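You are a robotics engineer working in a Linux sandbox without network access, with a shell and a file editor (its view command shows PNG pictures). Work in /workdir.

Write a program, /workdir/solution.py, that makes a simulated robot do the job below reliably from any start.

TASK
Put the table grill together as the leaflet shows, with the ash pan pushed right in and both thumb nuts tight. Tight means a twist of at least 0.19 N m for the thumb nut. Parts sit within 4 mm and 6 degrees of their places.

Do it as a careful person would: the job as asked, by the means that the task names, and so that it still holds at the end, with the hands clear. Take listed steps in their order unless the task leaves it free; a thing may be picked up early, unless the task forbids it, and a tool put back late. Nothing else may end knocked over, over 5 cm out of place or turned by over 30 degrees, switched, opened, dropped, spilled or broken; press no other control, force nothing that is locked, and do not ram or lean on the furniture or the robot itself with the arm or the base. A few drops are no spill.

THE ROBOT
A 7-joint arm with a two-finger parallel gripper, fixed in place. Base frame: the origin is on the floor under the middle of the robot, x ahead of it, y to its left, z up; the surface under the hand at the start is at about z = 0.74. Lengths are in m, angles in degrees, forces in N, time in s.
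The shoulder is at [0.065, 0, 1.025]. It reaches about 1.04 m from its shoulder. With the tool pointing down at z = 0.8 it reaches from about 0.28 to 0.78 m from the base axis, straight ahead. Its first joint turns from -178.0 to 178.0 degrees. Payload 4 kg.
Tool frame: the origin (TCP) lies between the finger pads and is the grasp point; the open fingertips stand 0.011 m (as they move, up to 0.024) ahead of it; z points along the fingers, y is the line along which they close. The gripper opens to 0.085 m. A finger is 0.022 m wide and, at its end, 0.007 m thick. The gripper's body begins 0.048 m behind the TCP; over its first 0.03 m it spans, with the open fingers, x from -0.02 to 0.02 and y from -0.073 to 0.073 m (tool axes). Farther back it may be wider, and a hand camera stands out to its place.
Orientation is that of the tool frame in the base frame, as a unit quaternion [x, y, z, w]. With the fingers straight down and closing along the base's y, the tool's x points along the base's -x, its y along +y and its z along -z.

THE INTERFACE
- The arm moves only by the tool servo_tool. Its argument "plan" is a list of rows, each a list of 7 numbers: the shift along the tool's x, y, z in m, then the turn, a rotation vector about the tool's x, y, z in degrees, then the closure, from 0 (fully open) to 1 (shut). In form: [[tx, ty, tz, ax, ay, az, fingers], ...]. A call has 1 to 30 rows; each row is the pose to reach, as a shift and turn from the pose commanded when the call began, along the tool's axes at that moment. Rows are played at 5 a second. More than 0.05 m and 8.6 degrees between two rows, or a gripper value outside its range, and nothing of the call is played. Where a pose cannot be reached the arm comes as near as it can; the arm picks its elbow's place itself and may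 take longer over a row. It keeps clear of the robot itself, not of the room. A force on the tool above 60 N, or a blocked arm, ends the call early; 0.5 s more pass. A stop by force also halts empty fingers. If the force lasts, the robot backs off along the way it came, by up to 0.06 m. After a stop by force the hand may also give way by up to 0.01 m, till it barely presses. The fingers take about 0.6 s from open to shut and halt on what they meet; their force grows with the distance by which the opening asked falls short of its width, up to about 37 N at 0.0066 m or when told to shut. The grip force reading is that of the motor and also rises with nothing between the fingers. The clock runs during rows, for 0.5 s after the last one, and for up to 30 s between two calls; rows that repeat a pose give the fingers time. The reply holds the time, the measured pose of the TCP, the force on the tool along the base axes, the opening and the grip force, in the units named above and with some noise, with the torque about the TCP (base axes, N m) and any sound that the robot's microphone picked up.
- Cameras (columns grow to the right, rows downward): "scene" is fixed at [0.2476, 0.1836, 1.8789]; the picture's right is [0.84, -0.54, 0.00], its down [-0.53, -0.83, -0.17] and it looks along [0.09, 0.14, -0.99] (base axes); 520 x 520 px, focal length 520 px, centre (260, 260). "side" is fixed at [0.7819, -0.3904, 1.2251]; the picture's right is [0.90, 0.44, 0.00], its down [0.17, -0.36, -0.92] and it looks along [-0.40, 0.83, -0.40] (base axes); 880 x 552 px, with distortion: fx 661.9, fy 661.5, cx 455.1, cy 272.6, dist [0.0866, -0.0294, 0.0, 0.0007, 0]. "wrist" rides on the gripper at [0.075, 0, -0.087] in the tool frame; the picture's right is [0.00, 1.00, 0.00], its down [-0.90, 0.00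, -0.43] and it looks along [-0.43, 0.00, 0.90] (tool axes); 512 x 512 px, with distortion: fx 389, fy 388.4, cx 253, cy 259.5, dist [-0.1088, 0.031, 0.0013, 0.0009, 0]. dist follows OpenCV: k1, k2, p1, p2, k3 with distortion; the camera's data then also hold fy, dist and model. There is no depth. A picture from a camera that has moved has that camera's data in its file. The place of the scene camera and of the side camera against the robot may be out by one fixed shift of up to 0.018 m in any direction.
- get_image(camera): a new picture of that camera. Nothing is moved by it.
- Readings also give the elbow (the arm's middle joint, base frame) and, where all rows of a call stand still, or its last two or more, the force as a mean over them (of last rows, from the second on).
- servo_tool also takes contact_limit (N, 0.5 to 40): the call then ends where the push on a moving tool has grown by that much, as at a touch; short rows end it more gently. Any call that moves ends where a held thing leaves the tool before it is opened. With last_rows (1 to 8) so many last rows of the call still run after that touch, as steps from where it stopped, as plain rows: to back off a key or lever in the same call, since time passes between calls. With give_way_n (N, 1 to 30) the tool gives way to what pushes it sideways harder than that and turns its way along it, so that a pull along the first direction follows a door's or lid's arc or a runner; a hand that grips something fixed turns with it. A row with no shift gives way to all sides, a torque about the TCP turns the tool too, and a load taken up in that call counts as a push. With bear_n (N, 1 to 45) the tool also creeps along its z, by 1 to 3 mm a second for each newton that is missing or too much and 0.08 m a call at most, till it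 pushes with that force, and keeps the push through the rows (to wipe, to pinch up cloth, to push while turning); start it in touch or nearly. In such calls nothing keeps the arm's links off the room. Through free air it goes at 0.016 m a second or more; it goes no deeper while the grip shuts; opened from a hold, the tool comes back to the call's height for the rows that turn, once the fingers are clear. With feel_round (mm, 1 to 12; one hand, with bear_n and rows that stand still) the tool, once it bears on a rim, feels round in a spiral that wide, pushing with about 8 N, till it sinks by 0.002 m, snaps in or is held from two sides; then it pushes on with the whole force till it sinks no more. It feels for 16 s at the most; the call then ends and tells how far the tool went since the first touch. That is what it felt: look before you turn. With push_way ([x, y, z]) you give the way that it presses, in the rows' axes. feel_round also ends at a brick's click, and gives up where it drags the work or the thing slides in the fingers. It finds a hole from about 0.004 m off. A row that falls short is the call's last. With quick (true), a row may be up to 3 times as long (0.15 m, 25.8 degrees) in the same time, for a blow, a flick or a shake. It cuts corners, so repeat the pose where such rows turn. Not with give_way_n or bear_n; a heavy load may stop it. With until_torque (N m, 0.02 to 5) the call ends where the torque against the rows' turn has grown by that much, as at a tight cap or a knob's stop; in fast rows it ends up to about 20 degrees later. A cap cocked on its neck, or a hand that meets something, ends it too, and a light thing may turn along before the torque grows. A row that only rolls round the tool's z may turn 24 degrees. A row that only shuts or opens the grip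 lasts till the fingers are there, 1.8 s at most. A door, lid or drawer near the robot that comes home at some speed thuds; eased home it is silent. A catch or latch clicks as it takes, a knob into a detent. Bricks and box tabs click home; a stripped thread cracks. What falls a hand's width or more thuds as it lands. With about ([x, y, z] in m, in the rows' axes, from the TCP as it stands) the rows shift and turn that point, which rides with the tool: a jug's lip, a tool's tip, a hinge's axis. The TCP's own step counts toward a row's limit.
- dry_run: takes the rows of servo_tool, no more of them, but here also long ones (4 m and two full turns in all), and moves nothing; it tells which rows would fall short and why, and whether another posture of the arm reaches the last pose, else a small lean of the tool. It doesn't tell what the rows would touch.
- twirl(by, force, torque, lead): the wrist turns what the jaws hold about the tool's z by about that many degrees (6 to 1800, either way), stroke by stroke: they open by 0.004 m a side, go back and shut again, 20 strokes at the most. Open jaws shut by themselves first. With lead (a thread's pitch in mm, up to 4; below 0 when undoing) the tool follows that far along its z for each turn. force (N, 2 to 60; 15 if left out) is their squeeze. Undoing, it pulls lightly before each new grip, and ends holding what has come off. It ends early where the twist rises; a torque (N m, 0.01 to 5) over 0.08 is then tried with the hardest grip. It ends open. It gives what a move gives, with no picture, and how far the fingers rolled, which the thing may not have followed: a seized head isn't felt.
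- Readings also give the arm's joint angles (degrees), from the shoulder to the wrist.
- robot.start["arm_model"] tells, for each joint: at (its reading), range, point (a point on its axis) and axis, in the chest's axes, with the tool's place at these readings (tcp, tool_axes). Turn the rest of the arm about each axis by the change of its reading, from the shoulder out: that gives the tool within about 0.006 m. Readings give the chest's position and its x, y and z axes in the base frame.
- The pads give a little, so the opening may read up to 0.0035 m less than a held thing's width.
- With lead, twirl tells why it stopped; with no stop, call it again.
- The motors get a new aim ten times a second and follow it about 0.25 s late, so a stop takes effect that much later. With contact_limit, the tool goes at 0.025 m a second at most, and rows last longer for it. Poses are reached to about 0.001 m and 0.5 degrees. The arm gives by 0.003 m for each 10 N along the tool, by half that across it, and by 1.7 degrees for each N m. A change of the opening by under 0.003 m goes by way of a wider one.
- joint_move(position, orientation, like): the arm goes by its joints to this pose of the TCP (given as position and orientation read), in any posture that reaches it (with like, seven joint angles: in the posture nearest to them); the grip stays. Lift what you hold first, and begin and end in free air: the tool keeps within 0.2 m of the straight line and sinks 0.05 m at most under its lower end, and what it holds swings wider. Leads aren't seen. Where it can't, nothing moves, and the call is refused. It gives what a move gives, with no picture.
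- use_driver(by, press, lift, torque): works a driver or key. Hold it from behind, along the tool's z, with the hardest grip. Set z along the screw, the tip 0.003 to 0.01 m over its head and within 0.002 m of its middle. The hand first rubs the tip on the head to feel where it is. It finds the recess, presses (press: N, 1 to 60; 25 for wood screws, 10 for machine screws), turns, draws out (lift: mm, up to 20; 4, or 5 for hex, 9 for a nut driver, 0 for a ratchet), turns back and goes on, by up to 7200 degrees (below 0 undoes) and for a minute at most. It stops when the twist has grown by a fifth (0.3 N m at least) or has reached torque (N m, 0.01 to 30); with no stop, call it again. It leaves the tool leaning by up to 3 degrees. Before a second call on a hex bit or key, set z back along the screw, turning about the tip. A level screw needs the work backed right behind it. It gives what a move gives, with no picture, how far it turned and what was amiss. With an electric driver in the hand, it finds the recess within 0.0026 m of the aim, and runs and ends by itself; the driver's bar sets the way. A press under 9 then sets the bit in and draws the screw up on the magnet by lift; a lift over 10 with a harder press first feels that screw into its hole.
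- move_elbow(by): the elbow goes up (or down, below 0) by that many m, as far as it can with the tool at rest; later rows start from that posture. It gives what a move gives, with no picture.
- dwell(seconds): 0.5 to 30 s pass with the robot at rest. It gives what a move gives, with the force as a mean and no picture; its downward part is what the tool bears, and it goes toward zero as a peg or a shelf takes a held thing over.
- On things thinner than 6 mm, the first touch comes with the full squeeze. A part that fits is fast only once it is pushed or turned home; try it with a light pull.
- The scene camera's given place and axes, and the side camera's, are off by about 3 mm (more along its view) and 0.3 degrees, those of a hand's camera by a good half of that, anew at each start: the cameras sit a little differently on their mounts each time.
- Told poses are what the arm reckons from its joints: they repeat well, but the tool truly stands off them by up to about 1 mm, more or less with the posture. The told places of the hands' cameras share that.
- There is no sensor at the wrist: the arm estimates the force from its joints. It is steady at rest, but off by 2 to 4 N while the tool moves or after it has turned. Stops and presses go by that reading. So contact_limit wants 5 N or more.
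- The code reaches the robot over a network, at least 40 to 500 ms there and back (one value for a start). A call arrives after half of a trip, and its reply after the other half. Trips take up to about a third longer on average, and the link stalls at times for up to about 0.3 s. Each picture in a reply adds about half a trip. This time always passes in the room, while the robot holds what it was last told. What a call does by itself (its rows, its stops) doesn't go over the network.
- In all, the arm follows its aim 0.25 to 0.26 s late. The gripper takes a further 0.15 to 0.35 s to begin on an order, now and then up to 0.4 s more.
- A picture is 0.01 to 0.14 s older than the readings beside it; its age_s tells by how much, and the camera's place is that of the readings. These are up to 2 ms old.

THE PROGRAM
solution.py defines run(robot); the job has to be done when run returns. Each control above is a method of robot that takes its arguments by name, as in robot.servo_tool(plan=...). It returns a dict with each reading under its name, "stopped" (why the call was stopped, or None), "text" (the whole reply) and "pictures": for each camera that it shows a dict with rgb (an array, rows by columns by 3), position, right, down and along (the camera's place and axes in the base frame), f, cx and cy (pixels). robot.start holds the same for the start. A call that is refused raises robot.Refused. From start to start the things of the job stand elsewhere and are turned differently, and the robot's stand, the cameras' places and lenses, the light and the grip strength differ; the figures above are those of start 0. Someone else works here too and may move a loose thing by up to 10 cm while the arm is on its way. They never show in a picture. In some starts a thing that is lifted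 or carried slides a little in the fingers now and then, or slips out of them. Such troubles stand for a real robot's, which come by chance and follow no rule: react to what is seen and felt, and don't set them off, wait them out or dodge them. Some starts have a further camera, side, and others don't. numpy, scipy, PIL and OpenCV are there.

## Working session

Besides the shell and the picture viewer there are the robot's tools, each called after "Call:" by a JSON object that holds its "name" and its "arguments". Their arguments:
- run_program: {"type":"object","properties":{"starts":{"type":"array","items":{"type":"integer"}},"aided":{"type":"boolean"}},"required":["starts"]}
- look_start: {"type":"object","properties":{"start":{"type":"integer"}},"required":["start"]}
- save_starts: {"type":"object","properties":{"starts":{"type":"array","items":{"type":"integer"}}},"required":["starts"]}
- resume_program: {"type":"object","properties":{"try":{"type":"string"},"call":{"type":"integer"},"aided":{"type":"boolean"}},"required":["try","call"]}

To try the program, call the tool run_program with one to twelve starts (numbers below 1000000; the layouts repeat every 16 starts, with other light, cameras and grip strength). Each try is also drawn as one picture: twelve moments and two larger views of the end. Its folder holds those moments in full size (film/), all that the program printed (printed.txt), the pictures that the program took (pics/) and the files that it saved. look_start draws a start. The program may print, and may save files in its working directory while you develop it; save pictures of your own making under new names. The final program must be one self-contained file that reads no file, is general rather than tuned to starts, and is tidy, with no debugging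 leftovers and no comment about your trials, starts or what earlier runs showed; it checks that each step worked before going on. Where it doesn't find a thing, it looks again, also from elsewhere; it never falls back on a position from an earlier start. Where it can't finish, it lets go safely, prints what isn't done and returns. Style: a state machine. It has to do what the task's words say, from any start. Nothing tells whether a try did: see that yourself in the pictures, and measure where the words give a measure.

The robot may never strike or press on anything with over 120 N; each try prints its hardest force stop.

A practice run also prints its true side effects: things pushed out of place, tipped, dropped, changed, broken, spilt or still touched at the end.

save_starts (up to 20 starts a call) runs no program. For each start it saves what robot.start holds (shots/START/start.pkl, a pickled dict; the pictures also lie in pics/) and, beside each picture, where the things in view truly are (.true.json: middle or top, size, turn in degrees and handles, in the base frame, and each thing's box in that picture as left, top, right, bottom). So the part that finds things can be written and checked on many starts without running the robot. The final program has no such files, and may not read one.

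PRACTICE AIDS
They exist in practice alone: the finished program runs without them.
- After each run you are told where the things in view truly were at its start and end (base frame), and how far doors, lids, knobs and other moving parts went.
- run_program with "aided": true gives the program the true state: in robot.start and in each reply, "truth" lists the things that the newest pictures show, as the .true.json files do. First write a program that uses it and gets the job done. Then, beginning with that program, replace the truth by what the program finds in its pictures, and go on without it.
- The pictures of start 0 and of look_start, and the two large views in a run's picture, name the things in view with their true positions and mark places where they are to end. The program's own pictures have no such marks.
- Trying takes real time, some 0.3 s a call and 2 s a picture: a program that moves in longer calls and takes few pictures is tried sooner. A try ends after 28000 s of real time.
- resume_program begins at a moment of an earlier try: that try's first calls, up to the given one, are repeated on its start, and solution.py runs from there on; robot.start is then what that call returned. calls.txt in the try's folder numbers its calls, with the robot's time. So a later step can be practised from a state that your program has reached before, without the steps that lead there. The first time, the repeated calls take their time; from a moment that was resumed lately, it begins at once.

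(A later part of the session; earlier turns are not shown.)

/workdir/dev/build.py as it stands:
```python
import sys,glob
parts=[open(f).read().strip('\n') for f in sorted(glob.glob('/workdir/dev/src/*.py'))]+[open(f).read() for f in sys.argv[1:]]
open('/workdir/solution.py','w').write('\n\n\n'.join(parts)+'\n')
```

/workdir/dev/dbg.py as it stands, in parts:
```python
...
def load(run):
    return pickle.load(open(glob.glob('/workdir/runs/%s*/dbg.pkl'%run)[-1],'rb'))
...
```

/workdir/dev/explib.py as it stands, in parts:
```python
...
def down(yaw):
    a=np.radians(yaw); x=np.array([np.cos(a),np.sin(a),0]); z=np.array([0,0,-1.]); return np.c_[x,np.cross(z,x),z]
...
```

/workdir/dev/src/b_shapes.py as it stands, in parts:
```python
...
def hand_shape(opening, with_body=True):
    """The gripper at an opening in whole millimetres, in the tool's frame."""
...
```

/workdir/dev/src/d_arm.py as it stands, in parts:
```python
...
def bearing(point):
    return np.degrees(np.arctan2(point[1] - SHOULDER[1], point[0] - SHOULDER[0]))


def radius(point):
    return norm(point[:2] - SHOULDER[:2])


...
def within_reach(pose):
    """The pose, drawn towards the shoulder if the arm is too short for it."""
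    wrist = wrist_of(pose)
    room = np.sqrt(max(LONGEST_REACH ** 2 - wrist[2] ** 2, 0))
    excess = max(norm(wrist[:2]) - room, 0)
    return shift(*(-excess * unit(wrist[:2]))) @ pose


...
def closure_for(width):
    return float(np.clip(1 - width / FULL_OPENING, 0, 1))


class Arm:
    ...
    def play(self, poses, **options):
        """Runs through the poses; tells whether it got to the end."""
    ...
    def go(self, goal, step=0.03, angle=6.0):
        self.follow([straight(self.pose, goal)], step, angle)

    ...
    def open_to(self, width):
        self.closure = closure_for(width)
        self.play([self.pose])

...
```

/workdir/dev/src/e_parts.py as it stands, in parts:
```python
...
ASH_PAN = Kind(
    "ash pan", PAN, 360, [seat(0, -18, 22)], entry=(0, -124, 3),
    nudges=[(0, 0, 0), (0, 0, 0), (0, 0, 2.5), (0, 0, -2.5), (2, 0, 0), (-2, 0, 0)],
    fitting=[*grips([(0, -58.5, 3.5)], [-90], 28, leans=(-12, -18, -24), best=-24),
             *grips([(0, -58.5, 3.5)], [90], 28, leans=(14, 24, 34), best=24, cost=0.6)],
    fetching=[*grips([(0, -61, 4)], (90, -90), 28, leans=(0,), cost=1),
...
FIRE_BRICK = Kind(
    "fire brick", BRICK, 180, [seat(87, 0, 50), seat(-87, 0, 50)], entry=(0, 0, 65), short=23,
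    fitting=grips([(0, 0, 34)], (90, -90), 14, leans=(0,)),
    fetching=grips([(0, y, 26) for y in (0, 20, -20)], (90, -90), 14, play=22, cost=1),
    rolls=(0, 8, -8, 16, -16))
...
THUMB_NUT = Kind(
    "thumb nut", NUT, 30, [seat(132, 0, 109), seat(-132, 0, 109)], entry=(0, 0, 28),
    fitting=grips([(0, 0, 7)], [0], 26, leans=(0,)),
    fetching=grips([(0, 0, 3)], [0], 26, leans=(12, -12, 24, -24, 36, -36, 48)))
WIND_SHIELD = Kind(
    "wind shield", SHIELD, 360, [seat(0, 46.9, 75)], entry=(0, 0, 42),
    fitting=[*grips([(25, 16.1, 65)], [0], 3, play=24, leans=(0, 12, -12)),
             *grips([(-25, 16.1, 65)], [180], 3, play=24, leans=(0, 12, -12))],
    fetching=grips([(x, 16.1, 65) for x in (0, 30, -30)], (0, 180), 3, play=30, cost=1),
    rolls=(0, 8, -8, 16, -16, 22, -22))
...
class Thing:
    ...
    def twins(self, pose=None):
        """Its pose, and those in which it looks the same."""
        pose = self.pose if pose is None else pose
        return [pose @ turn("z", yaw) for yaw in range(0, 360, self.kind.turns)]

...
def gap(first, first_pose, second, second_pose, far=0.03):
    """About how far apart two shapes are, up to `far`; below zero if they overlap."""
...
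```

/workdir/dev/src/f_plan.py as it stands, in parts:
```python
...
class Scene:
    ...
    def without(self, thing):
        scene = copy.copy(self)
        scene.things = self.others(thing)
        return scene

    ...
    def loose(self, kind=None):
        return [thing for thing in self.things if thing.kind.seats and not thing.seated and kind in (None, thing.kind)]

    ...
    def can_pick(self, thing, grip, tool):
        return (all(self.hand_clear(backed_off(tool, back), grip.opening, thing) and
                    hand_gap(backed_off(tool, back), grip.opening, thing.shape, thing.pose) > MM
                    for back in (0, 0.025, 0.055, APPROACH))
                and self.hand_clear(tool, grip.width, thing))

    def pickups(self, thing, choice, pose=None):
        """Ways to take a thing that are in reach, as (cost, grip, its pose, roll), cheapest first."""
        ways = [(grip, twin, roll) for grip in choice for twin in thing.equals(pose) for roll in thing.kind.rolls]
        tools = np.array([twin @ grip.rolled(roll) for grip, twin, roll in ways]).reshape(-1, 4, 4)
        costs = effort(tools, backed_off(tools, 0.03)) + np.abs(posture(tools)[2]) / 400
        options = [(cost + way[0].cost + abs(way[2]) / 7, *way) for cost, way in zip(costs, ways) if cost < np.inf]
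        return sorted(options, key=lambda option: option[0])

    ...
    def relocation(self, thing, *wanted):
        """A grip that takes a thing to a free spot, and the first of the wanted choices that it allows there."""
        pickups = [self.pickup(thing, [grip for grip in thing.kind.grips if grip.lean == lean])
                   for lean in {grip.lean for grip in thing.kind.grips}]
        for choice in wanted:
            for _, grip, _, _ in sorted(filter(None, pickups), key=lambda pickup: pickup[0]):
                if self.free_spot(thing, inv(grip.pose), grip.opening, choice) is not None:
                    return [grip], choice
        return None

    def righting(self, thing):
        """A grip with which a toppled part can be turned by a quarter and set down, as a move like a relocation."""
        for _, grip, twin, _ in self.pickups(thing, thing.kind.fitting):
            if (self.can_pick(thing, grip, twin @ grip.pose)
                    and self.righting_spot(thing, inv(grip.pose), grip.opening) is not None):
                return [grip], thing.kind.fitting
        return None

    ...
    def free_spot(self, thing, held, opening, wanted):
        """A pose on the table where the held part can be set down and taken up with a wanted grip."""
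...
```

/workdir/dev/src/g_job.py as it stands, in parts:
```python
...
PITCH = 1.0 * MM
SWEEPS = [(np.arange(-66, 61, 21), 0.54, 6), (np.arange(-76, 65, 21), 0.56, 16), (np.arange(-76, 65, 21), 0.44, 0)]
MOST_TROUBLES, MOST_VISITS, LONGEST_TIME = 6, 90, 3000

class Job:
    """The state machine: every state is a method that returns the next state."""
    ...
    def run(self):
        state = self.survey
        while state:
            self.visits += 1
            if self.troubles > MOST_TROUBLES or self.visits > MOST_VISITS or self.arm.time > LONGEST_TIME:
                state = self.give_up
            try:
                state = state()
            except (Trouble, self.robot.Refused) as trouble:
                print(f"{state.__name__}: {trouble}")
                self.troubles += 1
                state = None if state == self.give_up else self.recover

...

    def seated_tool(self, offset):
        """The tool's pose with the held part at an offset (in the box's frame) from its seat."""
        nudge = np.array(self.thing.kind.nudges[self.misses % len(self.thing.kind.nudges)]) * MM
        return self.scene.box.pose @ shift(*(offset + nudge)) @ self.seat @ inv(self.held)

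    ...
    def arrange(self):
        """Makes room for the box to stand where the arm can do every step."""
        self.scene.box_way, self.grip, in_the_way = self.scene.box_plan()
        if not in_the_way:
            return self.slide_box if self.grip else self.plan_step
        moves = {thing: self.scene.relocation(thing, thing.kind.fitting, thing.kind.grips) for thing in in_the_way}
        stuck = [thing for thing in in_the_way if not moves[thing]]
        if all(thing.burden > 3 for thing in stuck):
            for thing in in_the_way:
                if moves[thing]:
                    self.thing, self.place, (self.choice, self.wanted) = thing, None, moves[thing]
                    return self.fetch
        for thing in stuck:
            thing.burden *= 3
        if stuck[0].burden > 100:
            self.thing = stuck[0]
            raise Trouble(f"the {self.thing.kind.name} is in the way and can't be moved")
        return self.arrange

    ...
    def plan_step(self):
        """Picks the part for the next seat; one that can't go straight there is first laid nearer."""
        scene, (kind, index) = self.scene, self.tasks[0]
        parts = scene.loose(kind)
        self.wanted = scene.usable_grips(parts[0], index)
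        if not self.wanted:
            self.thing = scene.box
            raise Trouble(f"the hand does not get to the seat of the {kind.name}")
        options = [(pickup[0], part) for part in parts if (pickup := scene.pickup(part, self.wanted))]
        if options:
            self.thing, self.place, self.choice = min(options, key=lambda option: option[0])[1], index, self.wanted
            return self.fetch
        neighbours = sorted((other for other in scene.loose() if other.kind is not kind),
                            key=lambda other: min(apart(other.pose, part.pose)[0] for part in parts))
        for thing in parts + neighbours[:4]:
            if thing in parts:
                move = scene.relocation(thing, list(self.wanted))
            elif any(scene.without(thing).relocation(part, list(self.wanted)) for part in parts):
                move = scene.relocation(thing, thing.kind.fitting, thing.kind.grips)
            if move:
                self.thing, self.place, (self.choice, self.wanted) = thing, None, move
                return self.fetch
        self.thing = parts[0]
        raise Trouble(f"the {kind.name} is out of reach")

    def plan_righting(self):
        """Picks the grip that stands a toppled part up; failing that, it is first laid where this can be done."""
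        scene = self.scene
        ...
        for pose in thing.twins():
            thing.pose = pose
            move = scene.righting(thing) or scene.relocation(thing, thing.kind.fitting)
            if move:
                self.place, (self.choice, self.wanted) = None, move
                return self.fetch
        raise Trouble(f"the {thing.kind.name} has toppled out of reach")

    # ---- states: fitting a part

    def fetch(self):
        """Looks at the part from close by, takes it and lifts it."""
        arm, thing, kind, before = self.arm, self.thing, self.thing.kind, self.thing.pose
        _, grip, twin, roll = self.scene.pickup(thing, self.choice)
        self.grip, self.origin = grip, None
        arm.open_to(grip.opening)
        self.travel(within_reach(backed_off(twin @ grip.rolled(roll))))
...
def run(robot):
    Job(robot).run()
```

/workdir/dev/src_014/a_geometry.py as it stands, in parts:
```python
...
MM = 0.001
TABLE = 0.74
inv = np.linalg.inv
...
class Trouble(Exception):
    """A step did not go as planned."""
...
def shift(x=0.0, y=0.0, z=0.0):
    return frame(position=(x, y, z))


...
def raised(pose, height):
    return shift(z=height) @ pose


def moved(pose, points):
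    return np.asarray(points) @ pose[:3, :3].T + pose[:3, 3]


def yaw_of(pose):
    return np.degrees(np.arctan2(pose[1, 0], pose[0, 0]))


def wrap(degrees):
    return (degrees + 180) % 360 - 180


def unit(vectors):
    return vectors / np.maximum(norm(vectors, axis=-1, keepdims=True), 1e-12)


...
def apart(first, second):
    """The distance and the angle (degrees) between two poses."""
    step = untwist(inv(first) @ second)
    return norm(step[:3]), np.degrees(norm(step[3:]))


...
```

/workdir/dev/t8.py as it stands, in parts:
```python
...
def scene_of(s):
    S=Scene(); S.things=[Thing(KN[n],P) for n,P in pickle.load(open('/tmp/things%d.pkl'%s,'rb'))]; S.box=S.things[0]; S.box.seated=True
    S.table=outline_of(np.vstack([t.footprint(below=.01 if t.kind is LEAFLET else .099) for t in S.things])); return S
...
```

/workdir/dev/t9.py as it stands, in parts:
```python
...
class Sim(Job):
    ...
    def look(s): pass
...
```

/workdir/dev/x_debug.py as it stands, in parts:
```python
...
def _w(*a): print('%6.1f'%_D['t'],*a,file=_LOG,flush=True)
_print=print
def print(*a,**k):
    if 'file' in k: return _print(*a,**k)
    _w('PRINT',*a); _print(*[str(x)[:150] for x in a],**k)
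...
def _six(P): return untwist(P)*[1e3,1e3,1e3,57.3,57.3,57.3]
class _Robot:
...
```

```bash
cd /workdir/dev; cat t9.py x_debug.py x_exp.py tl.sh tr.sh dbg.py; sed -n 38,58p src/f_plan.py
```

```text
import os
os.environ['OPENBLAS_NUM_THREADS']='1'; os.environ['OMP_NUM_THREADS']='1'
from t8 import *
cv2.setNumThreads(1)
class FakeArm: time=0; width=0; pose=shift(.3,.3,1.1)@pointing_down(45); roll=0
class R: Refused=KeyError
def perturb(S,rng,count,far=.1):
    for t in rng.permutation(S.loose())[:count]:
        for _ in range(50):
            P=on_table(*(t.pose[:2,3]+rng.uniform(0,far)*heading(rng.uniform(0,360))[:2]),yaw_of(t.pose)+rng.uniform(-40,40))
            o=t.footprint(P)
            if depth_inside(S.table,o).min()>0 and radius(P[:3,3])<max(.8,radius(t.pose[:3,3])) and all(depth_inside(x.footprint(below=1),o).max()<-.02 and depth_inside(o,x.footprint(below=1)).max()<-.02 for x in S.others(t)):
                t.pose=P; break
class Sim(Job):
    def __init__(s,S):
        s.robot,s.arm,s.scene=R,FakeArm(),S
        s.tasks=[(k,i) for k in STEPS for i in range(len(k.seats))]
        s.thing=s.grip=s.held=s.place=s.seat=s.wanted=s.origin=None; s.troubles=s.visits=s.misses=0; s.log=''; s.ok=False
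    def survey(s): return s.choose
    def fetch(s):
        _,s.grip,twin,roll=s.scene.pickup(s.thing,s.choice); s.held=inv(s.grip.pose); s.origin=s.thing.pose=twin; s.roll=roll; s.arm.pose=twin@s.grip.pose
        t=s.thing
        if os.environ.get('T') and len(t.kind.lies)>1 and not hasattr(t,'fell') and s.place is not None:
            t.fell=1; s.held=None; K=t.kind.lies[-1]
            for _ in range(200):
                sign=np.random.choice([0,180]) if t.kind is FIRE_BRICK else 0
                P=t.pose@turn('z',sign+np.random.normal(0,15))@shift(*np.random.normal(0,.015,2))@(shift(.028) if t.kind is FIRE_BRICK else shift(0,.06))
                o=Thing(K,P).footprint()
                if all(depth_inside(x.footprint(),o).max()<-.003 and depth_inside(o,x.footprint()).max()<-.003 for x in s.scene.others(t) if x.kind is BOX or not x.seated): break
            t.found_at(K,P); s.log+=' FELL(r%.2f)'%radius(P[:3,3]); return s.choose
        return s.line_up if s.place is not None else s.set_aside
    def travel(s,goal): s.arm.pose=goal
    def measure_held(s,*a): return False
    def look(s): pass
    def lower(s,*a): return 0
    def let_go(s,*a):
        s.log+=' [%s l%d %.0fcm]'%(s.thing.kind.name[-4:]+str(s.thing.kind.upright.lies.index(s.thing.kind)),s.grip.lean,100*norm(s.thing.pose[:2,3]-s.origin[:2,3])); s.held=None
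    def line_up(s):
        t=s.thing; t.pose=s.scene.box.pose@t.kind.seats[s.place]; t.seated=True; s.tasks.pop(0); s.held=None; s.log+=' '+t.kind.name[-4:][0]+('r%d'%s.roll if s.roll else ''); s.visits=0
        return s.choose
    def slide_box(s):
        w=s.scene.box_way; s.scene.slides+=1; s.log+=' BOX%s g%d'%(((w[-1]-w[0])*[100,100,1]).round().astype(int),BOX.grips.index(s.grip)); s.scene.box.pose=level_poses(w)[-1]@turn('z',np.random.normal(0,2))@shift(*np.random.normal(0,.002,2)); s.thing=s.scene.box
        return s.after_slide if hasattr(s,'after_slide') else s.arrange
    def recover(s): s.log+=' TROUBLE'; s.held=None; s.troubles+=3; return s.choose
    def finish(s): s.ok=True
    def give_up(s): s.log+=' GIVEUP'
def one(a):
    s,seed=a; S=scene_of(s); S.table=pickle.load(open('/tmp/table%d.pkl'%s,'rb')); np.random.seed(seed)
    if seed: perturb(S,np.random.default_rng(seed*100+s),10,.07)
    im=plot(S); t=time.time(); J=Sim(S); J.run()
    (not J.ok or 'TROUBLE' in J.log or J.log.count('BOX')>1 or J.log.count('[')>5 or os.environ.get('V')) and print(s,seed,'ok' if J.ok else 'FAIL','%.0fs'%(time.time()-t),J.log,flush=True); return J.ok,im,plot(S,S.box_way)
if __name__=='__main__':
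    from multiprocessing import Pool
    A=[(int(a.split(':')[0]),int(a.split(':')[1])) for a in sys.argv[1:] if ':' in a]+[(s,int(a)) for a in sys.argv[1:] if ':' not in a for s in range(16,32)]
    Rr=Pool(2).map(one,A,1); bad=[(a,r) for a,r in zip(A,Rr) if not r[0]][:6]
    if bad: mont([i for a,r in bad for i in r[1:]],'/tmp/m0.png',4,labels=[a for a,r in bad for i in (0,1)],scale=.75)
import pickle,time,traceback,sys
LONGEST_TIME=1700
_LOG=open('trace.txt','w'); _D=dict(views=[],matches=[],t=0.0,truth=None,job=None,depth=0,state='')
def _w(*a): print('%6.1f'%_D['t'],*a,file=_LOG,flush=True)
_print=print
def print(*a,**k):
    if 'file' in k: return _print(*a,**k)
    _w('PRINT',*a); _print(*[str(x)[:150] for x in a],**k)
np.set_printoptions(precision=2,suppress=True,linewidth=200)
_SH={FIRE_BOX:'box',PAN:'pan',BRICK:'brick',GRATE:'grate',HANDLE:'handle',NUT:'nut',SHIELD:'shield',GRID:'grid'}
def _six(P): return untwist(P)*[1e3,1e3,1e3,57.3,57.3,57.3]
class _Robot:
    def __init__(s,r): s.r=r; s.start=r.start; s.Refused=r.Refused; s.n=0
    def __getattr__(s,name):
        def call(**k):
            rep=getattr(s.r,name)(**k); s.n+=1; _D['t']=rep.get('time_s',_D['t'])
            if rep.get('truth'): _D['truth']=rep['truth']
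            if name!='get_image':
                kk={a:(len(b) if a=='plan' else b) for a,b in k.items()}
                extra=[l for l in rep['text'].split('\n') if not any(l.startswith(x) for x in ('time_s','position','orientation','wrist_','width','gripper_force','joint angles','elbow','chest','truth'))]
                _w('  #%d'%s.n,name,kk,'p',np.array(rep['position'])*1e3,'F',np.array(rep['wrist_force']),'T%.2f'%rep['wrist_torque'][2],'w%.1f'%(rep['width']*1e3),'g%.0f'%rep['gripper_force'],'q',np.array(rep['joint angles']).round().astype(int)[[2,3,5,6]],'|',(rep['stopped'] or '')[:60 if name=='servo_tool' else 300],' '.join(l for l in extra if not l.startswith(('joints allow','mean force','stopped in row')))[:400])
            return rep
        return call
_NM={'ash pan':'drawer','fire brick':'brick','coal grate':'grate','handle':'handle','thumb nut':'nut','wind shield':'shield','cooking grid':'grid','fire box':'body'}
def _tr():
    j=_D['job']
    if not(j and j.thing and _D['truth']): return ''
    try:
        L=[t for t in _D['truth'] if 'centre' in t or 'middle' in t]; P=j.thing.pose if j.held is None else j.arm.pose@j.held
        c=moved(P,j.thing.shape.corners.reshape(-1,3)); c=(c.min(0)+c.max(0))/2
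        t=min(L,key=lambda t:norm(np.array(t.get('centre',t.get('middle')))-c))
        return 'TRUE '+' '.join(str(v) for k,v in t.items() if k not in('size','box','handles'))[:110]+' mine %s'%(c*1e3).round(1)
    except Exception as e: return repr(e)
_vi=View.__init__
def _view(s,picture,tool,width,err):
    _vi(s,picture,tool,width,err); s.id=len(_D['views'])
    _D['views'].append(dict({k:v for k,v in picture.items() if k!='rgb'},png=cv2.imencode('.png',picture['rgb'])[1],tool=tool,width=width,state=_D['state'],t=_D['t'],truth=_D['truth'],err=err.mount_error.copy())); _w('  view',s.id,_tr())
View.__init__=_view
_mi=Match.__init__
def _match(s,shape,guess,views,unsure,about=None,blockers=(),mount_spread=None):
    _mi(s,shape,guess,views,unsure,about,blockers,mount_spread)
    s.rec=dict(shape=_SH.get(shape),guess=guess,pose=s.pose,views=[v.id for v in views],unsure=unsure,about=about,blockers=[(_SH.get(a),b) for a,b in blockers if a in _SH],quality=s.quality,state=_D['state'],err=views[0].optics.mount_error.copy())
    if not _D['depth']: _note(s)
def _note(s,x=''):
    r=s.rec; _D['matches'].append(r); A=r['about'] if r['about'] is not None and not x else r['guess']
    _w('  match',len(_D['matches'])-1,r['shape'],'v',r['views'],'q%.2f n%d'%(s.quality,s.count),x,'d',_six(inv(A)@s.pose@inv(r['guess'])@A),'at',np.r_[s.pose[:3,3]*1e3,yaw_of(s.pose)])
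Match.__init__=_match
_find=find
def find(*a,**k):
    _D['depth']+=1
    try: F=_find(*a,**k)
    finally: _D['depth']-=1
    for merit,m in F[:(a[3] if len(a)>3 else 1)+1]: _note(m,'merit %.2f'%merit)
    return F
def _wrap(name):
    f=getattr(Job,name)
    def g(self):
        _D['state']=name; _w('STATE',name,self.thing.kind.name if self.thing else '','place',self.place,'grip',(self.grip.lean,round(self.grip.width*1e3)) if self.grip else '')
        return f(self)
    g.__name__=name; setattr(Job,name,g)
import inspect as _ins
for _n,_f in list(vars(Job).items()):
    if callable(_f) and not _n.startswith('_') and _n not in ('run','look','whole_chart','pickup','cover','holding','fitted') and len(_ins.signature(_f).parameters)==1: _wrap(_n)
def run(robot):
    t=time.time(); job=Job(_Robot(robot)); _D['job']=job
    try: job.run()
    except Exception: _w(traceback.format_exc()); _print(traceback.format_exc()[-900:])
    _w('END real %.0f cpu %.0f'%(time.time()-t,time.process_time()),'err',job.optics.mount_error*[1e3,1e3,1e3,57.3,57.3,57.3])
    pickle.dump(dict(views=_D['views'],matches=_D['matches'],things=[(t.kind.name,t.pose,t.seated) for t in job.scene.things]),open('dbg.pkl','wb'))
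np.set_printoptions(precision=2,suppress=True,linewidth=200)
def run(robot):
    arm=Arm(robot)
    def dry(poses):
        r=robot.dry_run(plan=[arm.row(p) for p in poses]); return r['text']
    def T(b,r,z,lean=0,roll=90): return shift(*(SHOULDER+r*heading(b))[:2],z)@turn('z',b)@turn('y',-lean)@pointing_down(roll)
    print(dry([raised(arm.pose,0.04)])[:400])
    arm.go(T(83,0.45,1.05))
    print(arm.swivel,arm.pose[:3,3])
    for b in (30,50,70,85,100,115,130):
        out=''
        for r in (0.3,0.36,0.42,0.5):
            way=swing(arm.pose,T(b,r,0.95),arm.roll,1)[::4]+[T(b,r,z) for z in np.arange(0.98,1.3,0.02)]
            t=dry(way); L=[l for l in t.split('\n') if 'row' in l]
            import re
            m=[re.search(r"row (\d+): ([^;]*)",l) for l in L]; m=[x for x in m if x]
            out+=' | r%.2f '%r+(('%.2f %s'%(way[int(m[0].group(1))-1][2,3],m[0].group(2)[-14:])) if m else 'ok')
        print(b,out)
    print(t[:500])
    for b,r,z,lean in ((110,0.45,1.0,0),):
        arm.follow([swing(arm.pose,T(b,r,z,-50,0),arm.roll,1)]); 
#!/bin/bash
# timeline of states
for r in "$@"; do for d in /workdir/runs/$r*/; do echo "== $(basename $d) $(tail -1 $d/trace.txt | cut -c1-28)"; grep -E "STATE|PRINT" $d/trace.txt | grep -v -E "STATE (choose|plan_step|release)" | awk '{ if($2=="PRINT"){$2="";printf "\n  !!%s\n",$0} else {k=$4; if($5!="place")k=$5; if(k!=last){printf "[%s] ",k; last=k}; printf "%d:%s ", $1,$3}}'; echo; done; done
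#!/bin/bash
# trace between times: tr.sh run t0 t1 [regex]
awk -v a=$2 -v b=$3 '$1>=a&&$1<=b' /workdir/runs/$1*/trace.txt | grep -E "${4:-.}" | sed "s/  */ /g; s/servo_tool {'plan': /s/; s/, 'contact_limit':/ cl/; s/the force on the tool.*//; s/\[ /[/g" | cut -c1-${5:-170}
from lib import *
SH={'box':FIRE_BOX,'pan':PAN,'brick':BRICK,'grate':GRATE,'handle':HANDLE,'nut':NUT,'shield':SHIELD,'grid':GRID}
def load(run):
    return pickle.load(open(glob.glob('/workdir/runs/%s*/dbg.pkl'%run)[-1],'rb'))
def view(D,i,err=None):
    p=dict(D['views'][i]); p['rgb']=cv2.imdecode(p['png'],1); return mkview(p,p['err'].copy() if err is None else err)
def show(D,k,full=True,size=620,pose=None):
    m=D['matches'][k]; v=view(D,m['views'][0],m['err'])
    return draw(v,SH[m['shape']],m['pose'] if pose is None else pose,[(SH[a],b) for a,b in m['blockers']],size=size,full=full)
if __name__=='__main__':
    ims=[];lab=[]
    for a in sys.argv[1:]:
        if '_' in a: D=load(a); continue
        lab.append(a)
        ims.append(cv2.resize(gam(view(D,int(a[1:])).rgb,.7),(620,620),interpolation=cv2.INTER_CUBIC) if a[0]=='v' else show(D,int(a[1:]),False) if a[0]=='z' else show(D,int(a)))
    mont(ims,'/tmp/m0.png',3 if len(ims)!=4 else 2,labels=lab,scale=1 if len(ims)<7 else .8)
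    """Poses on the table for an array of x, y and yaw."""
    poses = np.tile(np.eye(4), (*places.shape[:-1], 1, 1))
    cos, sin = np.cos(np.radians(places[..., 2])), np.sin(np.radians(places[..., 2]))
    poses[..., 0, 0], poses[..., 0, 1], poses[..., 1, 0], poses[..., 1, 1] = cos, -sin, sin, cos
    poses[..., :2, 3], poses[..., 2, 3] = places[..., :2], TABLE
    return poses


def seen_from(places, points):
    """Points of the table as complex numbers in the frames at an array of x, y and yaw."""
    return (points @ [1, 1j] - (places[..., :2] @ [1, 1j])[..., None]) * np.exp(-1j * np.radians(places[..., 2:]))


def hindrance(ways, thing, margin):
    """For ways of the box: whether a thing is in the way of it or of the pan, and how cramped it ends."""
    outline = thing.footprint(below=0.01 if thing.kind is LEAFLET else 1)
    local = seen_from(ways, np.vstack([outline, thing.pose[:2, 3]]))
    body = rectangle_gap(local, 0.105, -0.06, 0.068).min(-1)
    blocked = body.min(-1) < np.minimum(margin, body[..., 0] - 0.001)
    corners = moved(thing.pose, thing.shape.corners)
    tall = corners[corners[..., 2].max(1) > TABLE + 0.019].reshape(-1, 3)
```

```bash
cd /workdir/dev; python3 build.py; time T=1 V=1 timeout 500 python3 t9.py 17:0 18:0; cat t8.py | head -60
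```

```text
plan_righting: the fire brick has toppled out of reach
plan_righting: the fire brick has toppled out of reach
17 0 FAIL 12s  [rate0 l0 28cm] BOX[ -12  -12 -120] g2   FELL(r0.56) [rick1 l-45 0cm] [rick0 l-45 0cm] FELL(r0.68) TROUBLE TROUBLE GIVEUP
plan_righting: the fire brick has toppled out of reach
plan_righting: the fire brick has toppled out of reach
18 0 FAIL 13s  [ndle0 l0 14cm] BOX[  -3  -12 -100] g2   FELL(r0.41) [rick1 l-45 0cm] [rick0 l-45 0cm] r [rick0 l24 12cm] FELL(r0.70) TROUBLE TROUBLE GIVEUP
from t6 import *
KN={k.name:k for k in STEPS+[BOX,LEAFLET]}
def scene_of(s):
    S=Scene(); S.things=[Thing(KN[n],P) for n,P in pickle.load(open('/tmp/things%d.pkl'%s,'rb'))]; S.box=S.things[0]; S.box.seated=True
    S.table=outline_of(np.vstack([t.footprint(below=.01 if t.kind is LEAFLET else .099) for t in S.things])); return S
def plot(S,way=None,old=None):
    im=np.full((420,560,3),255,np.uint8); b=bearing(S.box.pose[:3,3]) if old is None else old
    R=turn('z',90-b)[:2,:2]
    def px(p): q=(p-SHOULDER[:2])@R.T; return np.c_[280+q[:,0]*420,470-q[:,1]*420].astype(np.int32)
    cv2.polylines(im,[px(S.table)],True,(200,200,200)); cv2.circle(im,(280,470),int(.71*420),(200,200,255))
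    for t in S.things:
        for c in moved(t.pose,t.shape.corners): cv2.polylines(im,[px(cv2.convexHull(c[:,:2].astype(np.float32))[:,0])],True,(0,0,0))
    if way is not None:
        P=level_poses(way)[-1]
        for c in list(moved(P,FIRE_BOX.corners))+list(moved(P@seat(0,-142,0),PAN.corners)): cv2.polylines(im,[px(cv2.convexHull(c[:,:2].astype(np.float32))[:,0])],True,(255,0,0))
    return im
if __name__=='__main__':
  for k in []:
    for i in range(len(k.seats)): print(k.name,i,len(seatings(k,i)),'of',len(k.fitting)*360//k.turns,[(k.fitting.index(g),round(yaw_of(p))) for g,p in seatings(k,i)][:14])
  ims=[]
  for s in map(int,sys.argv[1:]):
    S=scene_of(s); t=time.time(); way,grip,bl=S.box_plan(); o='%d %.1fs move %s grip %s blockers %s |'%(s,time.time()-t,(way[-1]-way[0])*[100,100,1],BOX.grips.index(grip) if grip else None,[b.kind.name for b in bl])
    ims.append(plot(S,way)); S.box.pose=level_poses(way)[-1]
    for b in bl: b.pose=raised(b.pose,-1)
    for k in STEPS:
        for i in range(len(k.seats)):
            th=S.loose(k)[0]; pr=S.usable_grips(th,i)
            if th in bl: o+=' moved'
            elif not pr: o+=' NOSEAT(%s)'%k.name
            else:
                p=S.pickup(th,list(pr),pr)
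                if p: o+=' %s:%.1f%s'%(k.name[-4:],p[0],'r%d'%p[3] if p[3] else '')
                else:
                    p=S.pickup(th,k.grips)
                    if not p: o+=' NOPICK(%s r%.2f)'%(k.name,radius(th.pose[:3,3]))
                    else: 
                        sp=S.free_spot(th,inv(p[1].pose),p[1].opening,list(pr)); o+=' %s:STAGE(l%d r%d %s)'%(k.name[-4:],p[1].lean,p[3],'NOSPOT' if sp is None else '%.2f'%norm(sp[:2,3]-th.pose[:2,3]))
            th.seated=True; th.pose=S.box.pose@k.seats[i]
    print(o,round(time.time()-t),flush=True)
  mont(ims,'/tmp/m0.png',4,labels=sys.argv[1:],scale=.85)
real	0m13.164s
user	0m13.352s
sys	0m10.464s
```

View /tmp/m0.png

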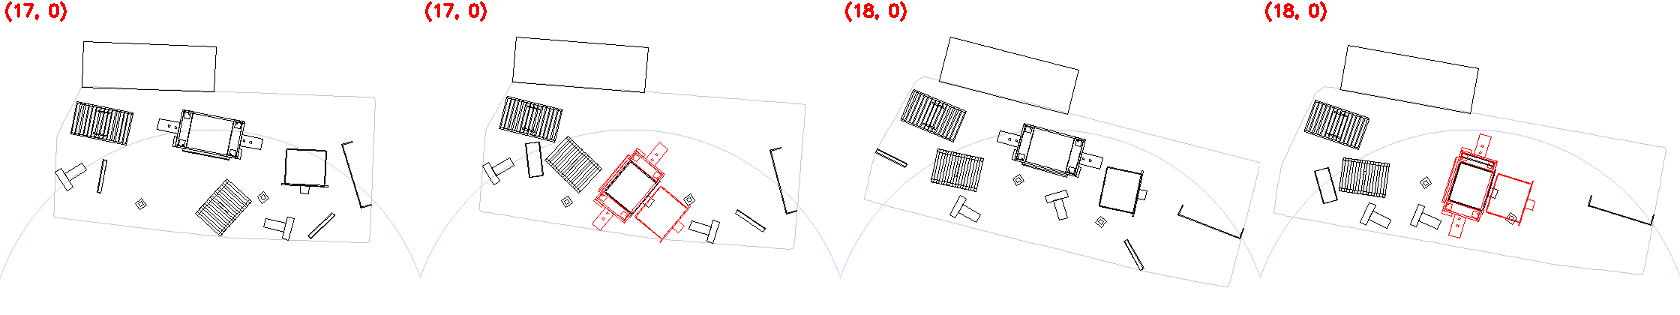

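```bash
cd /workdir/dev; cat > t11.py <<'E'
from t9 import *
import os
os.environ['T']='1'
for s in (17,18):
    S=scene_of(s); S.table=pickle.load(open('/tmp/table%d.pkl'%s,'rb')); np.random.seed(0); J=Sim(S); J.run()
    t=J.thing; print(s,radius(t.pose[:3,3]),wrap(yaw_of(t.pose)-bearing(t.pose[:3,3])))
    for pose in t.twins():
        t.pose=pose
        P=S.pickups(t,t.kind.grips); print(len(P),[(round(c,1),g.lean,g in t.kind.fitting,S.can_pick(t,g,tw@g.pose)) for c,g,tw,r in P])
        for c,g,tw,r in P[:3]:
            print('  spot',S.free_spot(t,inv(g.pose),g.opening,t.kind.fitting) is not None,S.free_spot(t,inv(g.pose),g.opening,t.kind.grips) is not None)
E
python3 t11.py
```

```text
plan_righting: the fire brick has toppled out of reach
plan_righting: the fire brick has toppled out of reach
17 0.6833561329226311 -110.06945825386485
13 [(np.float64(0.1), -45, True, False), (np.float64(0.7), -55, True, False), (np.float64(0.7), 45, True, False), (np.float64(1.4), 0, False, False), (np.float64(1.8), -35, True, False), (np.float64(1.8), 12, False, False), (np.float64(1.9), 35, True, False), (np.float64(2.2), 0, False, False), (np.float64(2.5), -12, False, False), (np.float64(2.8), 24, False, False), (np.float64(3.0), -24, False, False), (np.float64(4.3), -36, False, False), (np.float64(4.5), 36, False, False)]
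  spot True True
  spot False False
  spot True True
13 [(np.float64(0.1), -45, True, False), (np.float64(0.7), -55, True, False), (np.float64(0.7), 45, True, False), (np.float64(1.4), 0, False, False), (np.float64(1.8), -35, True, False), (np.float64(1.8), 12, False, False), (np.float64(1.9), 35, True, False), (np.float64(2.2), 0, False, False), (np.float64(2.5), -12, False, False), (np.float64(2.8), 24, False, False), (np.float64(3.0), -24, False, False), (np.float64(4.3), -36, False, False), (np.float64(4.5), 36, False, False)]
  spot True True
  spot False False
  spot True True
plan_righting: the fire brick has toppled out of reach
plan_righting: the fire brick has toppled out of reach
18 0.6996306042070991 -115.01267636609433
14 [(np.float64(0.1), -45, True, False), (np.float64(0.4), 45, True, False), (np.float64(0.7), -55, True, False), (np.float64(1.3), -35, True, False), (np.float64(1.4), 35, True, False), (np.float64(1.8), 0, False, False), (np.float64(1.8), 12, False, False), (np.float64(2.0), 55, True, False), (np.float64(2.1), 0, False, False), (np.float64(2.2), -12, False, False), (np.float64(2.6), 24, False, False), (np.float64(2.8), -24, False, False), (np.float64(3.9), -36, False, False), (np.float64(4.0), 36, False, False)]
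  spot True True
  spot True True
  spot False False
14 [(np.float64(0.1), -45, True, False), (np.float64(0.4), 45, True, False), (np.float64(0.7), -55, True, False), (np.float64(1.3), -35, True, False), (np.float64(1.4), 35, True, False), (np.float64(1.8), 0, False, False), (np.float64(1.8), 12, False, False), (np.float64(2.0), 55, True, False), (np.float64(2.1), 0, False, False), (np.float64(2.2), -12, False, False), (np.float64(2.6), 24, False, False), (np.float64(2.8), -24, False, False), (np.float64(3.9), -36, False, False), (np.float64(4.0), 36, False, False)]
  spot True True
  spot True True
  spot False False
```

```bash
cd /workdir/dev; cat > t11.py <<'E'
from t9 import *
import os
os.environ['T']='1'
for s in (17,18):
    S=scene_of(s); S.table=pickle.load(open('/tmp/table%d.pkl'%s,'rb')); np.random.seed(0); J=Sim(S); J.run()
    t=J.thing; print(s,t.pose.round(3))
    for c,g,tw,r in S.pickups(t,t.kind.grips)[:6]:
        tool=tw@g.pose; H=hand_shape(round(g.opening/MM))
        print(g.lean,'low %.1f'%((moved(tool,H.points)[:,2].min()-TABLE)*1e3),[(o.kind.name,round(1e3*gap(H,tool,o.shape,o.pose),1)) for o in S.things if gap(H,tool,o.shape,o.pose)<.02])
E
python3 t11.py
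```

```text
plan_righting: the fire brick has toppled out of reach
plan_righting: the fire brick has toppled out of reach
17 [[ 0.87  0.49 -0.    0.18]
 [-0.49  0.87  0.    0.67]
 [ 0.   -0.    1.    0.74]
 [ 0.    0.    0.    1.  ]]
-45 low 4.9 [('coal grate', np.float64(0.8)), ('fire brick', np.float64(10.0))]
-55 low -10.0 [('coal grate', np.float64(0.3)), ('fire brick', np.float64(8.2))]
45 low 4.9 [('coal grate', np.float64(0.8)), ('fire brick', np.float64(10.0))]
0 low 6.7 [('coal grate', np.float64(-1.3)), ('fire brick', np.float64(8.0))]
-35 low 5.8 [('coal grate', np.float64(0.9)), ('fire brick', np.float64(10.0))]
12 low 6.0 [('coal grate', np.float64(-1.4)), ('fire brick', np.float64(8.0))]
plan_righting: the fire brick has toppled out of reach
plan_righting: the fire brick has toppled out of reach
18 [[ 0.93  0.36  0.    0.02]
 [-0.36  0.93  0.    0.7 ]
 [ 0.    0.    1.    0.74]
 [ 0.    0.    0.    1.  ]]
-45 low 4.9 [('coal grate', np.float64(-1.2)), ('fire brick', np.float64(10.0))]
45 low 4.9 [('coal grate', np.float64(-1.2)), ('fire brick', np.float64(10.0))]
-55 low -10.0 [('coal grate', np.float64(-1.7)), ('fire brick', np.float64(8.2))]
-35 low 5.8 [('coal grate', np.float64(-0.7)), ('fire brick', np.float64(10.0))]
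35 low 5.8 [('coal grate', np.float64(-0.7)), ('fire brick', np.float64(10.0))]
0 low 6.7 [('coal grate', np.float64(3.2)), ('fire brick', np.float64(8.0))]
```

```bash
cd /workdir/dev; python3 - <<'E'
import re
def sub(f,a,b):
    s=open(f).read(); assert s.count(a)==1,(f,a,s.count(a)); open(f,'w').write(s.replace(a,b))
F='src/f_plan.py'; G='src/g_job.py'
sub(F,'''        """A grip that takes a thing to a free spot, and the first of the wanted choices that it allows there."""''',
'''        """A move to a free spot, as (thing, its grip, the first of the wanted choices of grips that the spot allows)."""''')
sub(F,'''                    return [grip], choice
        return None
''','''                    return thing, [grip], choice
        return None

    def first_move(self, parts, wanted):
        """A move that lets one of the parts be taken with a wanted grip: its own, else that of a neighbour."""
        neighbours = sorted((other for other in self.loose() if other not in parts),
                            key=lambda other: min(apart(other.pose, part.pose)[0] for part in parts))
        moves = itertools.chain(
            (self.relocation(part, wanted) for part in parts),
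            (self.relocation(other, other.kind.fitting, other.kind.grips) for other in neighbours[:4]
             if any(self.without(other).relocation(part, wanted) for part in parts)))
        return next(filter(None, moves), None)
''')
sub(F,'''        """A grip with which a toppled part can be turned by a quarter and set down, as a move like a relocation."""''',
'''        """A move by which a toppled part is turned by a quarter and set down."""''')
sub(F,'return [grip], thing.kind.fitting','return thing, [grip], thing.kind.fitting')
sub(G,'''            for thing in in_the_way:
                if moves[thing]:
                    self.thing, self.place, (self.choice, self.wanted) = thing, None, moves[thing]
                    return self.fetch
''','''            for move in filter(None, moves.values()):
                return self.begin(*move)
''')
s=open(G).read(); a=s.index('        if options:\n            self.thing, self.place, self.choice = min('); b=s.index('    # ---- states: fitting a part')
s=s[:a]+'''        if options:
            return self.begin(min(options, key=lambda option: option[0])[1], self.wanted, self.wanted, index)
        if move := scene.first_move(parts, list(self.wanted)):
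            return self.begin(*move)
        self.thing = parts[0]
        raise Trouble(f"the {kind.name} is out of reach")

    def plan_righting(self):
        """Picks the grip that stands a toppled part up; failing that, it is first laid where this can be done."""
        scene = self.scene
        thing = self.thing = next(thing for thing in scene.things if thing.kind.becomes)
        for pose in thing.twins():
            thing.pose = pose
            if move := scene.righting(thing) or scene.first_move([thing], thing.kind.fitting):
                return self.begin(*move)
        raise Trouble(f"the {thing.kind.name} has toppled out of reach")

'''+s[b:]
s=s.replace('''    def seated_tool(self, offset):''','''    def begin(self, thing, choice, wanted, place=None):
        """Sets out to take a thing with one of a choice of grips, to a seat or else to a spot for a wanted grip."""
        self.thing, self.choice, self.wanted, self.place = thing, choice, wanted, place
        return self.fetch

    def seated_tool(self, offset):''')
s=s.replace('''SWEEPS = [(np.arange(-66, 61, 21), 0.54, 6), (np.arange(-76, 65, 21), 0.56, 16), (np.arange(-76, 65, 21), 0.44, 0)]''',
'''SWEEPS = [(np.arange(-66, 61, 21), 0.54, 6), (np.arange(-76, 65, 21), 0.56, 16),
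          (np.arange(-76, 65, 21), 0.44, 0)]''')
s=s.replace('''            except (Trouble, self.robot.Refused) as trouble:
''','''            except (Trouble, self.robot.Refused, ArithmeticError, LookupError, TypeError, ValueError, cv2.error) as trouble:
''')
open(G,'w').write(s)
E
cat > x_exp.py <<'E'
import random
class Exp(Job):
    def __init__(s,robot):
        super().__init__(robot); s.todo={FIRE_BRICK:1,WIND_SHIELD:1,THUMB_NUT:5}; s.rng=random.Random(int(robot.start['position'][0]*1e6)); s.first=True
        s.tasks=[(ASH_PAN,0),(FIRE_BRICK,0),(WIND_SHIELD,0),(THUMB_NUT,0)]
    def plan_step(s):
        if s.tasks[0][0] is ASH_PAN: s.tasks.pop(0)
        return Job.plan_step(s)
    def line_up(s):
        k=s.thing.kind
        if s.todo.get(k):
            s.todo[k]-=1; h=s.rng.choice([0,.02,.04,.07]); arm=s.arm
            _w('PRINT','DROP',k.name,h)
            a=within_reach(raised(arm.pose,h)); d=unit((s.scene.box.pose-arm.pose)[:3,3]*[1,1,0])*s.rng.choice([0,.004,.008])
            arm.go(a); arm.closure=closure_for(arm.width+.009)
            arm.play([shift(*d*j)@raised(a,.003*j) for j in range(1,6)]); arm.open_to(0); s.visits=0; s.troubles=0
            s.look(); raise Trouble('dropped')
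        if k is THUMB_NUT: s.tasks=[]; s.origin=s.origin; return s.set_aside
        return Job.line_up(s)
def run(robot):
    t=time.time(); job=Exp(_Robot(robot)); _D['job']=job
    try: job.run()
    except Exception: _w(traceback.format_exc()); _print(traceback.format_exc()[-900:])
    _w('END real %.0f cpu %.0f'%(time.time()-t,time.process_time()))
    pickle.dump(dict(views=_D['views'],matches=_D['matches'],things=[(t.kind.name,t.pose,t.seated) for t in job.scene.things]),open('dbg.pkl','wb'))
LONGEST_TIME=1000
E
python3 - <<'E'
s=open('/workdir/dev/x_debug.py').read()
s=s.replace("def _six(P)","_SH.update({FIRE_BRICK.lies[1].shape:'brickend',FIRE_BRICK.lies[2].shape:'brickflat',WIND_SHIELD.lies[1].shape:'shieldflat'})\ndef _six(P)")
open('/workdir/dev/x_debug.py','w').write(s)
s=open('/workdir/dev/dbg.py').read()
s=s.replace("def load(run)","SH.update(brickend=FIRE_BRICK.lies[1].shape,brickflat=FIRE_BRICK.lies[2].shape,shieldflat=WIND_SHIELD.lies[1].shape)\ndef load(run)")
open('/workdir/dev/dbg.py','w').write(s)
E
python3 build.py; head -20 lib.py; T=1 V=1 timeout 500 python3 t9.py 17:0 18:0
```

```text
import sys,glob,pickle,time
sys.path.insert(0,'/workdir/dev')
for _f in sorted(glob.glob('/workdir/dev/src/*.py')): exec(compile(open(_f).read(),_f,'exec'))
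from mont import *
from logs import *
np.set_printoptions(precision=2,suppress=True,linewidth=170)
def mkview(p,err):
    tool=p['tool'] if 'tool' in p else frame(p['R'],p['tcp'])
    if not isinstance(err,Optics): o=Optics(); o.mount_error=err; err=o
    v=View(p,tool,p.get('width',.0853),err); v.rgb=p['rgb']; return v
def draw(view,shape,pose,blockers=(),size=600,g=.7,pad=20,full=False):
    e=Edges(view,shape,pose,pose,blockers,2); U=e.pixels
    if len(U)==0 or full: x0=y0=0;x1=y1=511
    else: x0,y0=np.clip(U.min(0)-pad,0,511).astype(int); x1,y1=np.clip(U.max(0)+pad,0,511).astype(int)
    s=size/max(x1-x0,y1-y0)
    im=cv2.resize(gam(view.rgb[y0:y1,x0:x1],g),None,fx=s,fy=s,interpolation=cv2.INTER_CUBIC)
    if len(U):
      o,c=e.nearest()
      for u,ee,ww in zip(U,o,c):
        q=((u-[x0,y0]+.5)*s-.5)*16; cv2.circle(im,(int(q[0]),int(q[1])),14,(0,255,0) if abs(ee)<.9 and ww>0.1 else (255,0,0),-1,cv2.LINE_AA,4)
17 0 ok 35s  [rate0 l0 28cm] BOX[ -12  -12 -120] g2   FELL(r0.56) [rick1 l-45 0cm] [rick0 l-45 0cm] FELL(r0.68) [rate0 l0 5cm] [rick1 l-45 0cm] [rick0 l-45 0cm] r r r n n     FELL(r0.67) [ield0 l-45 0cm] i [grid0 l24 12cm] g
18 0 ok 38s  [ndle0 l0 14cm] BOX[  -3  -12 -100] g2   FELL(r0.41) [rick1 l-45 0cm] [rick0 l-45 0cm] r [rick0 l24 12cm] FELL(r0.70) [rate0 l0 8cm] [rick1 l-45 0cm] [rick0 l-45 0cm] r r n n     FELL(r0.61) [ield0 l-45 0cm] i [grid0 l36 14cm] g
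```

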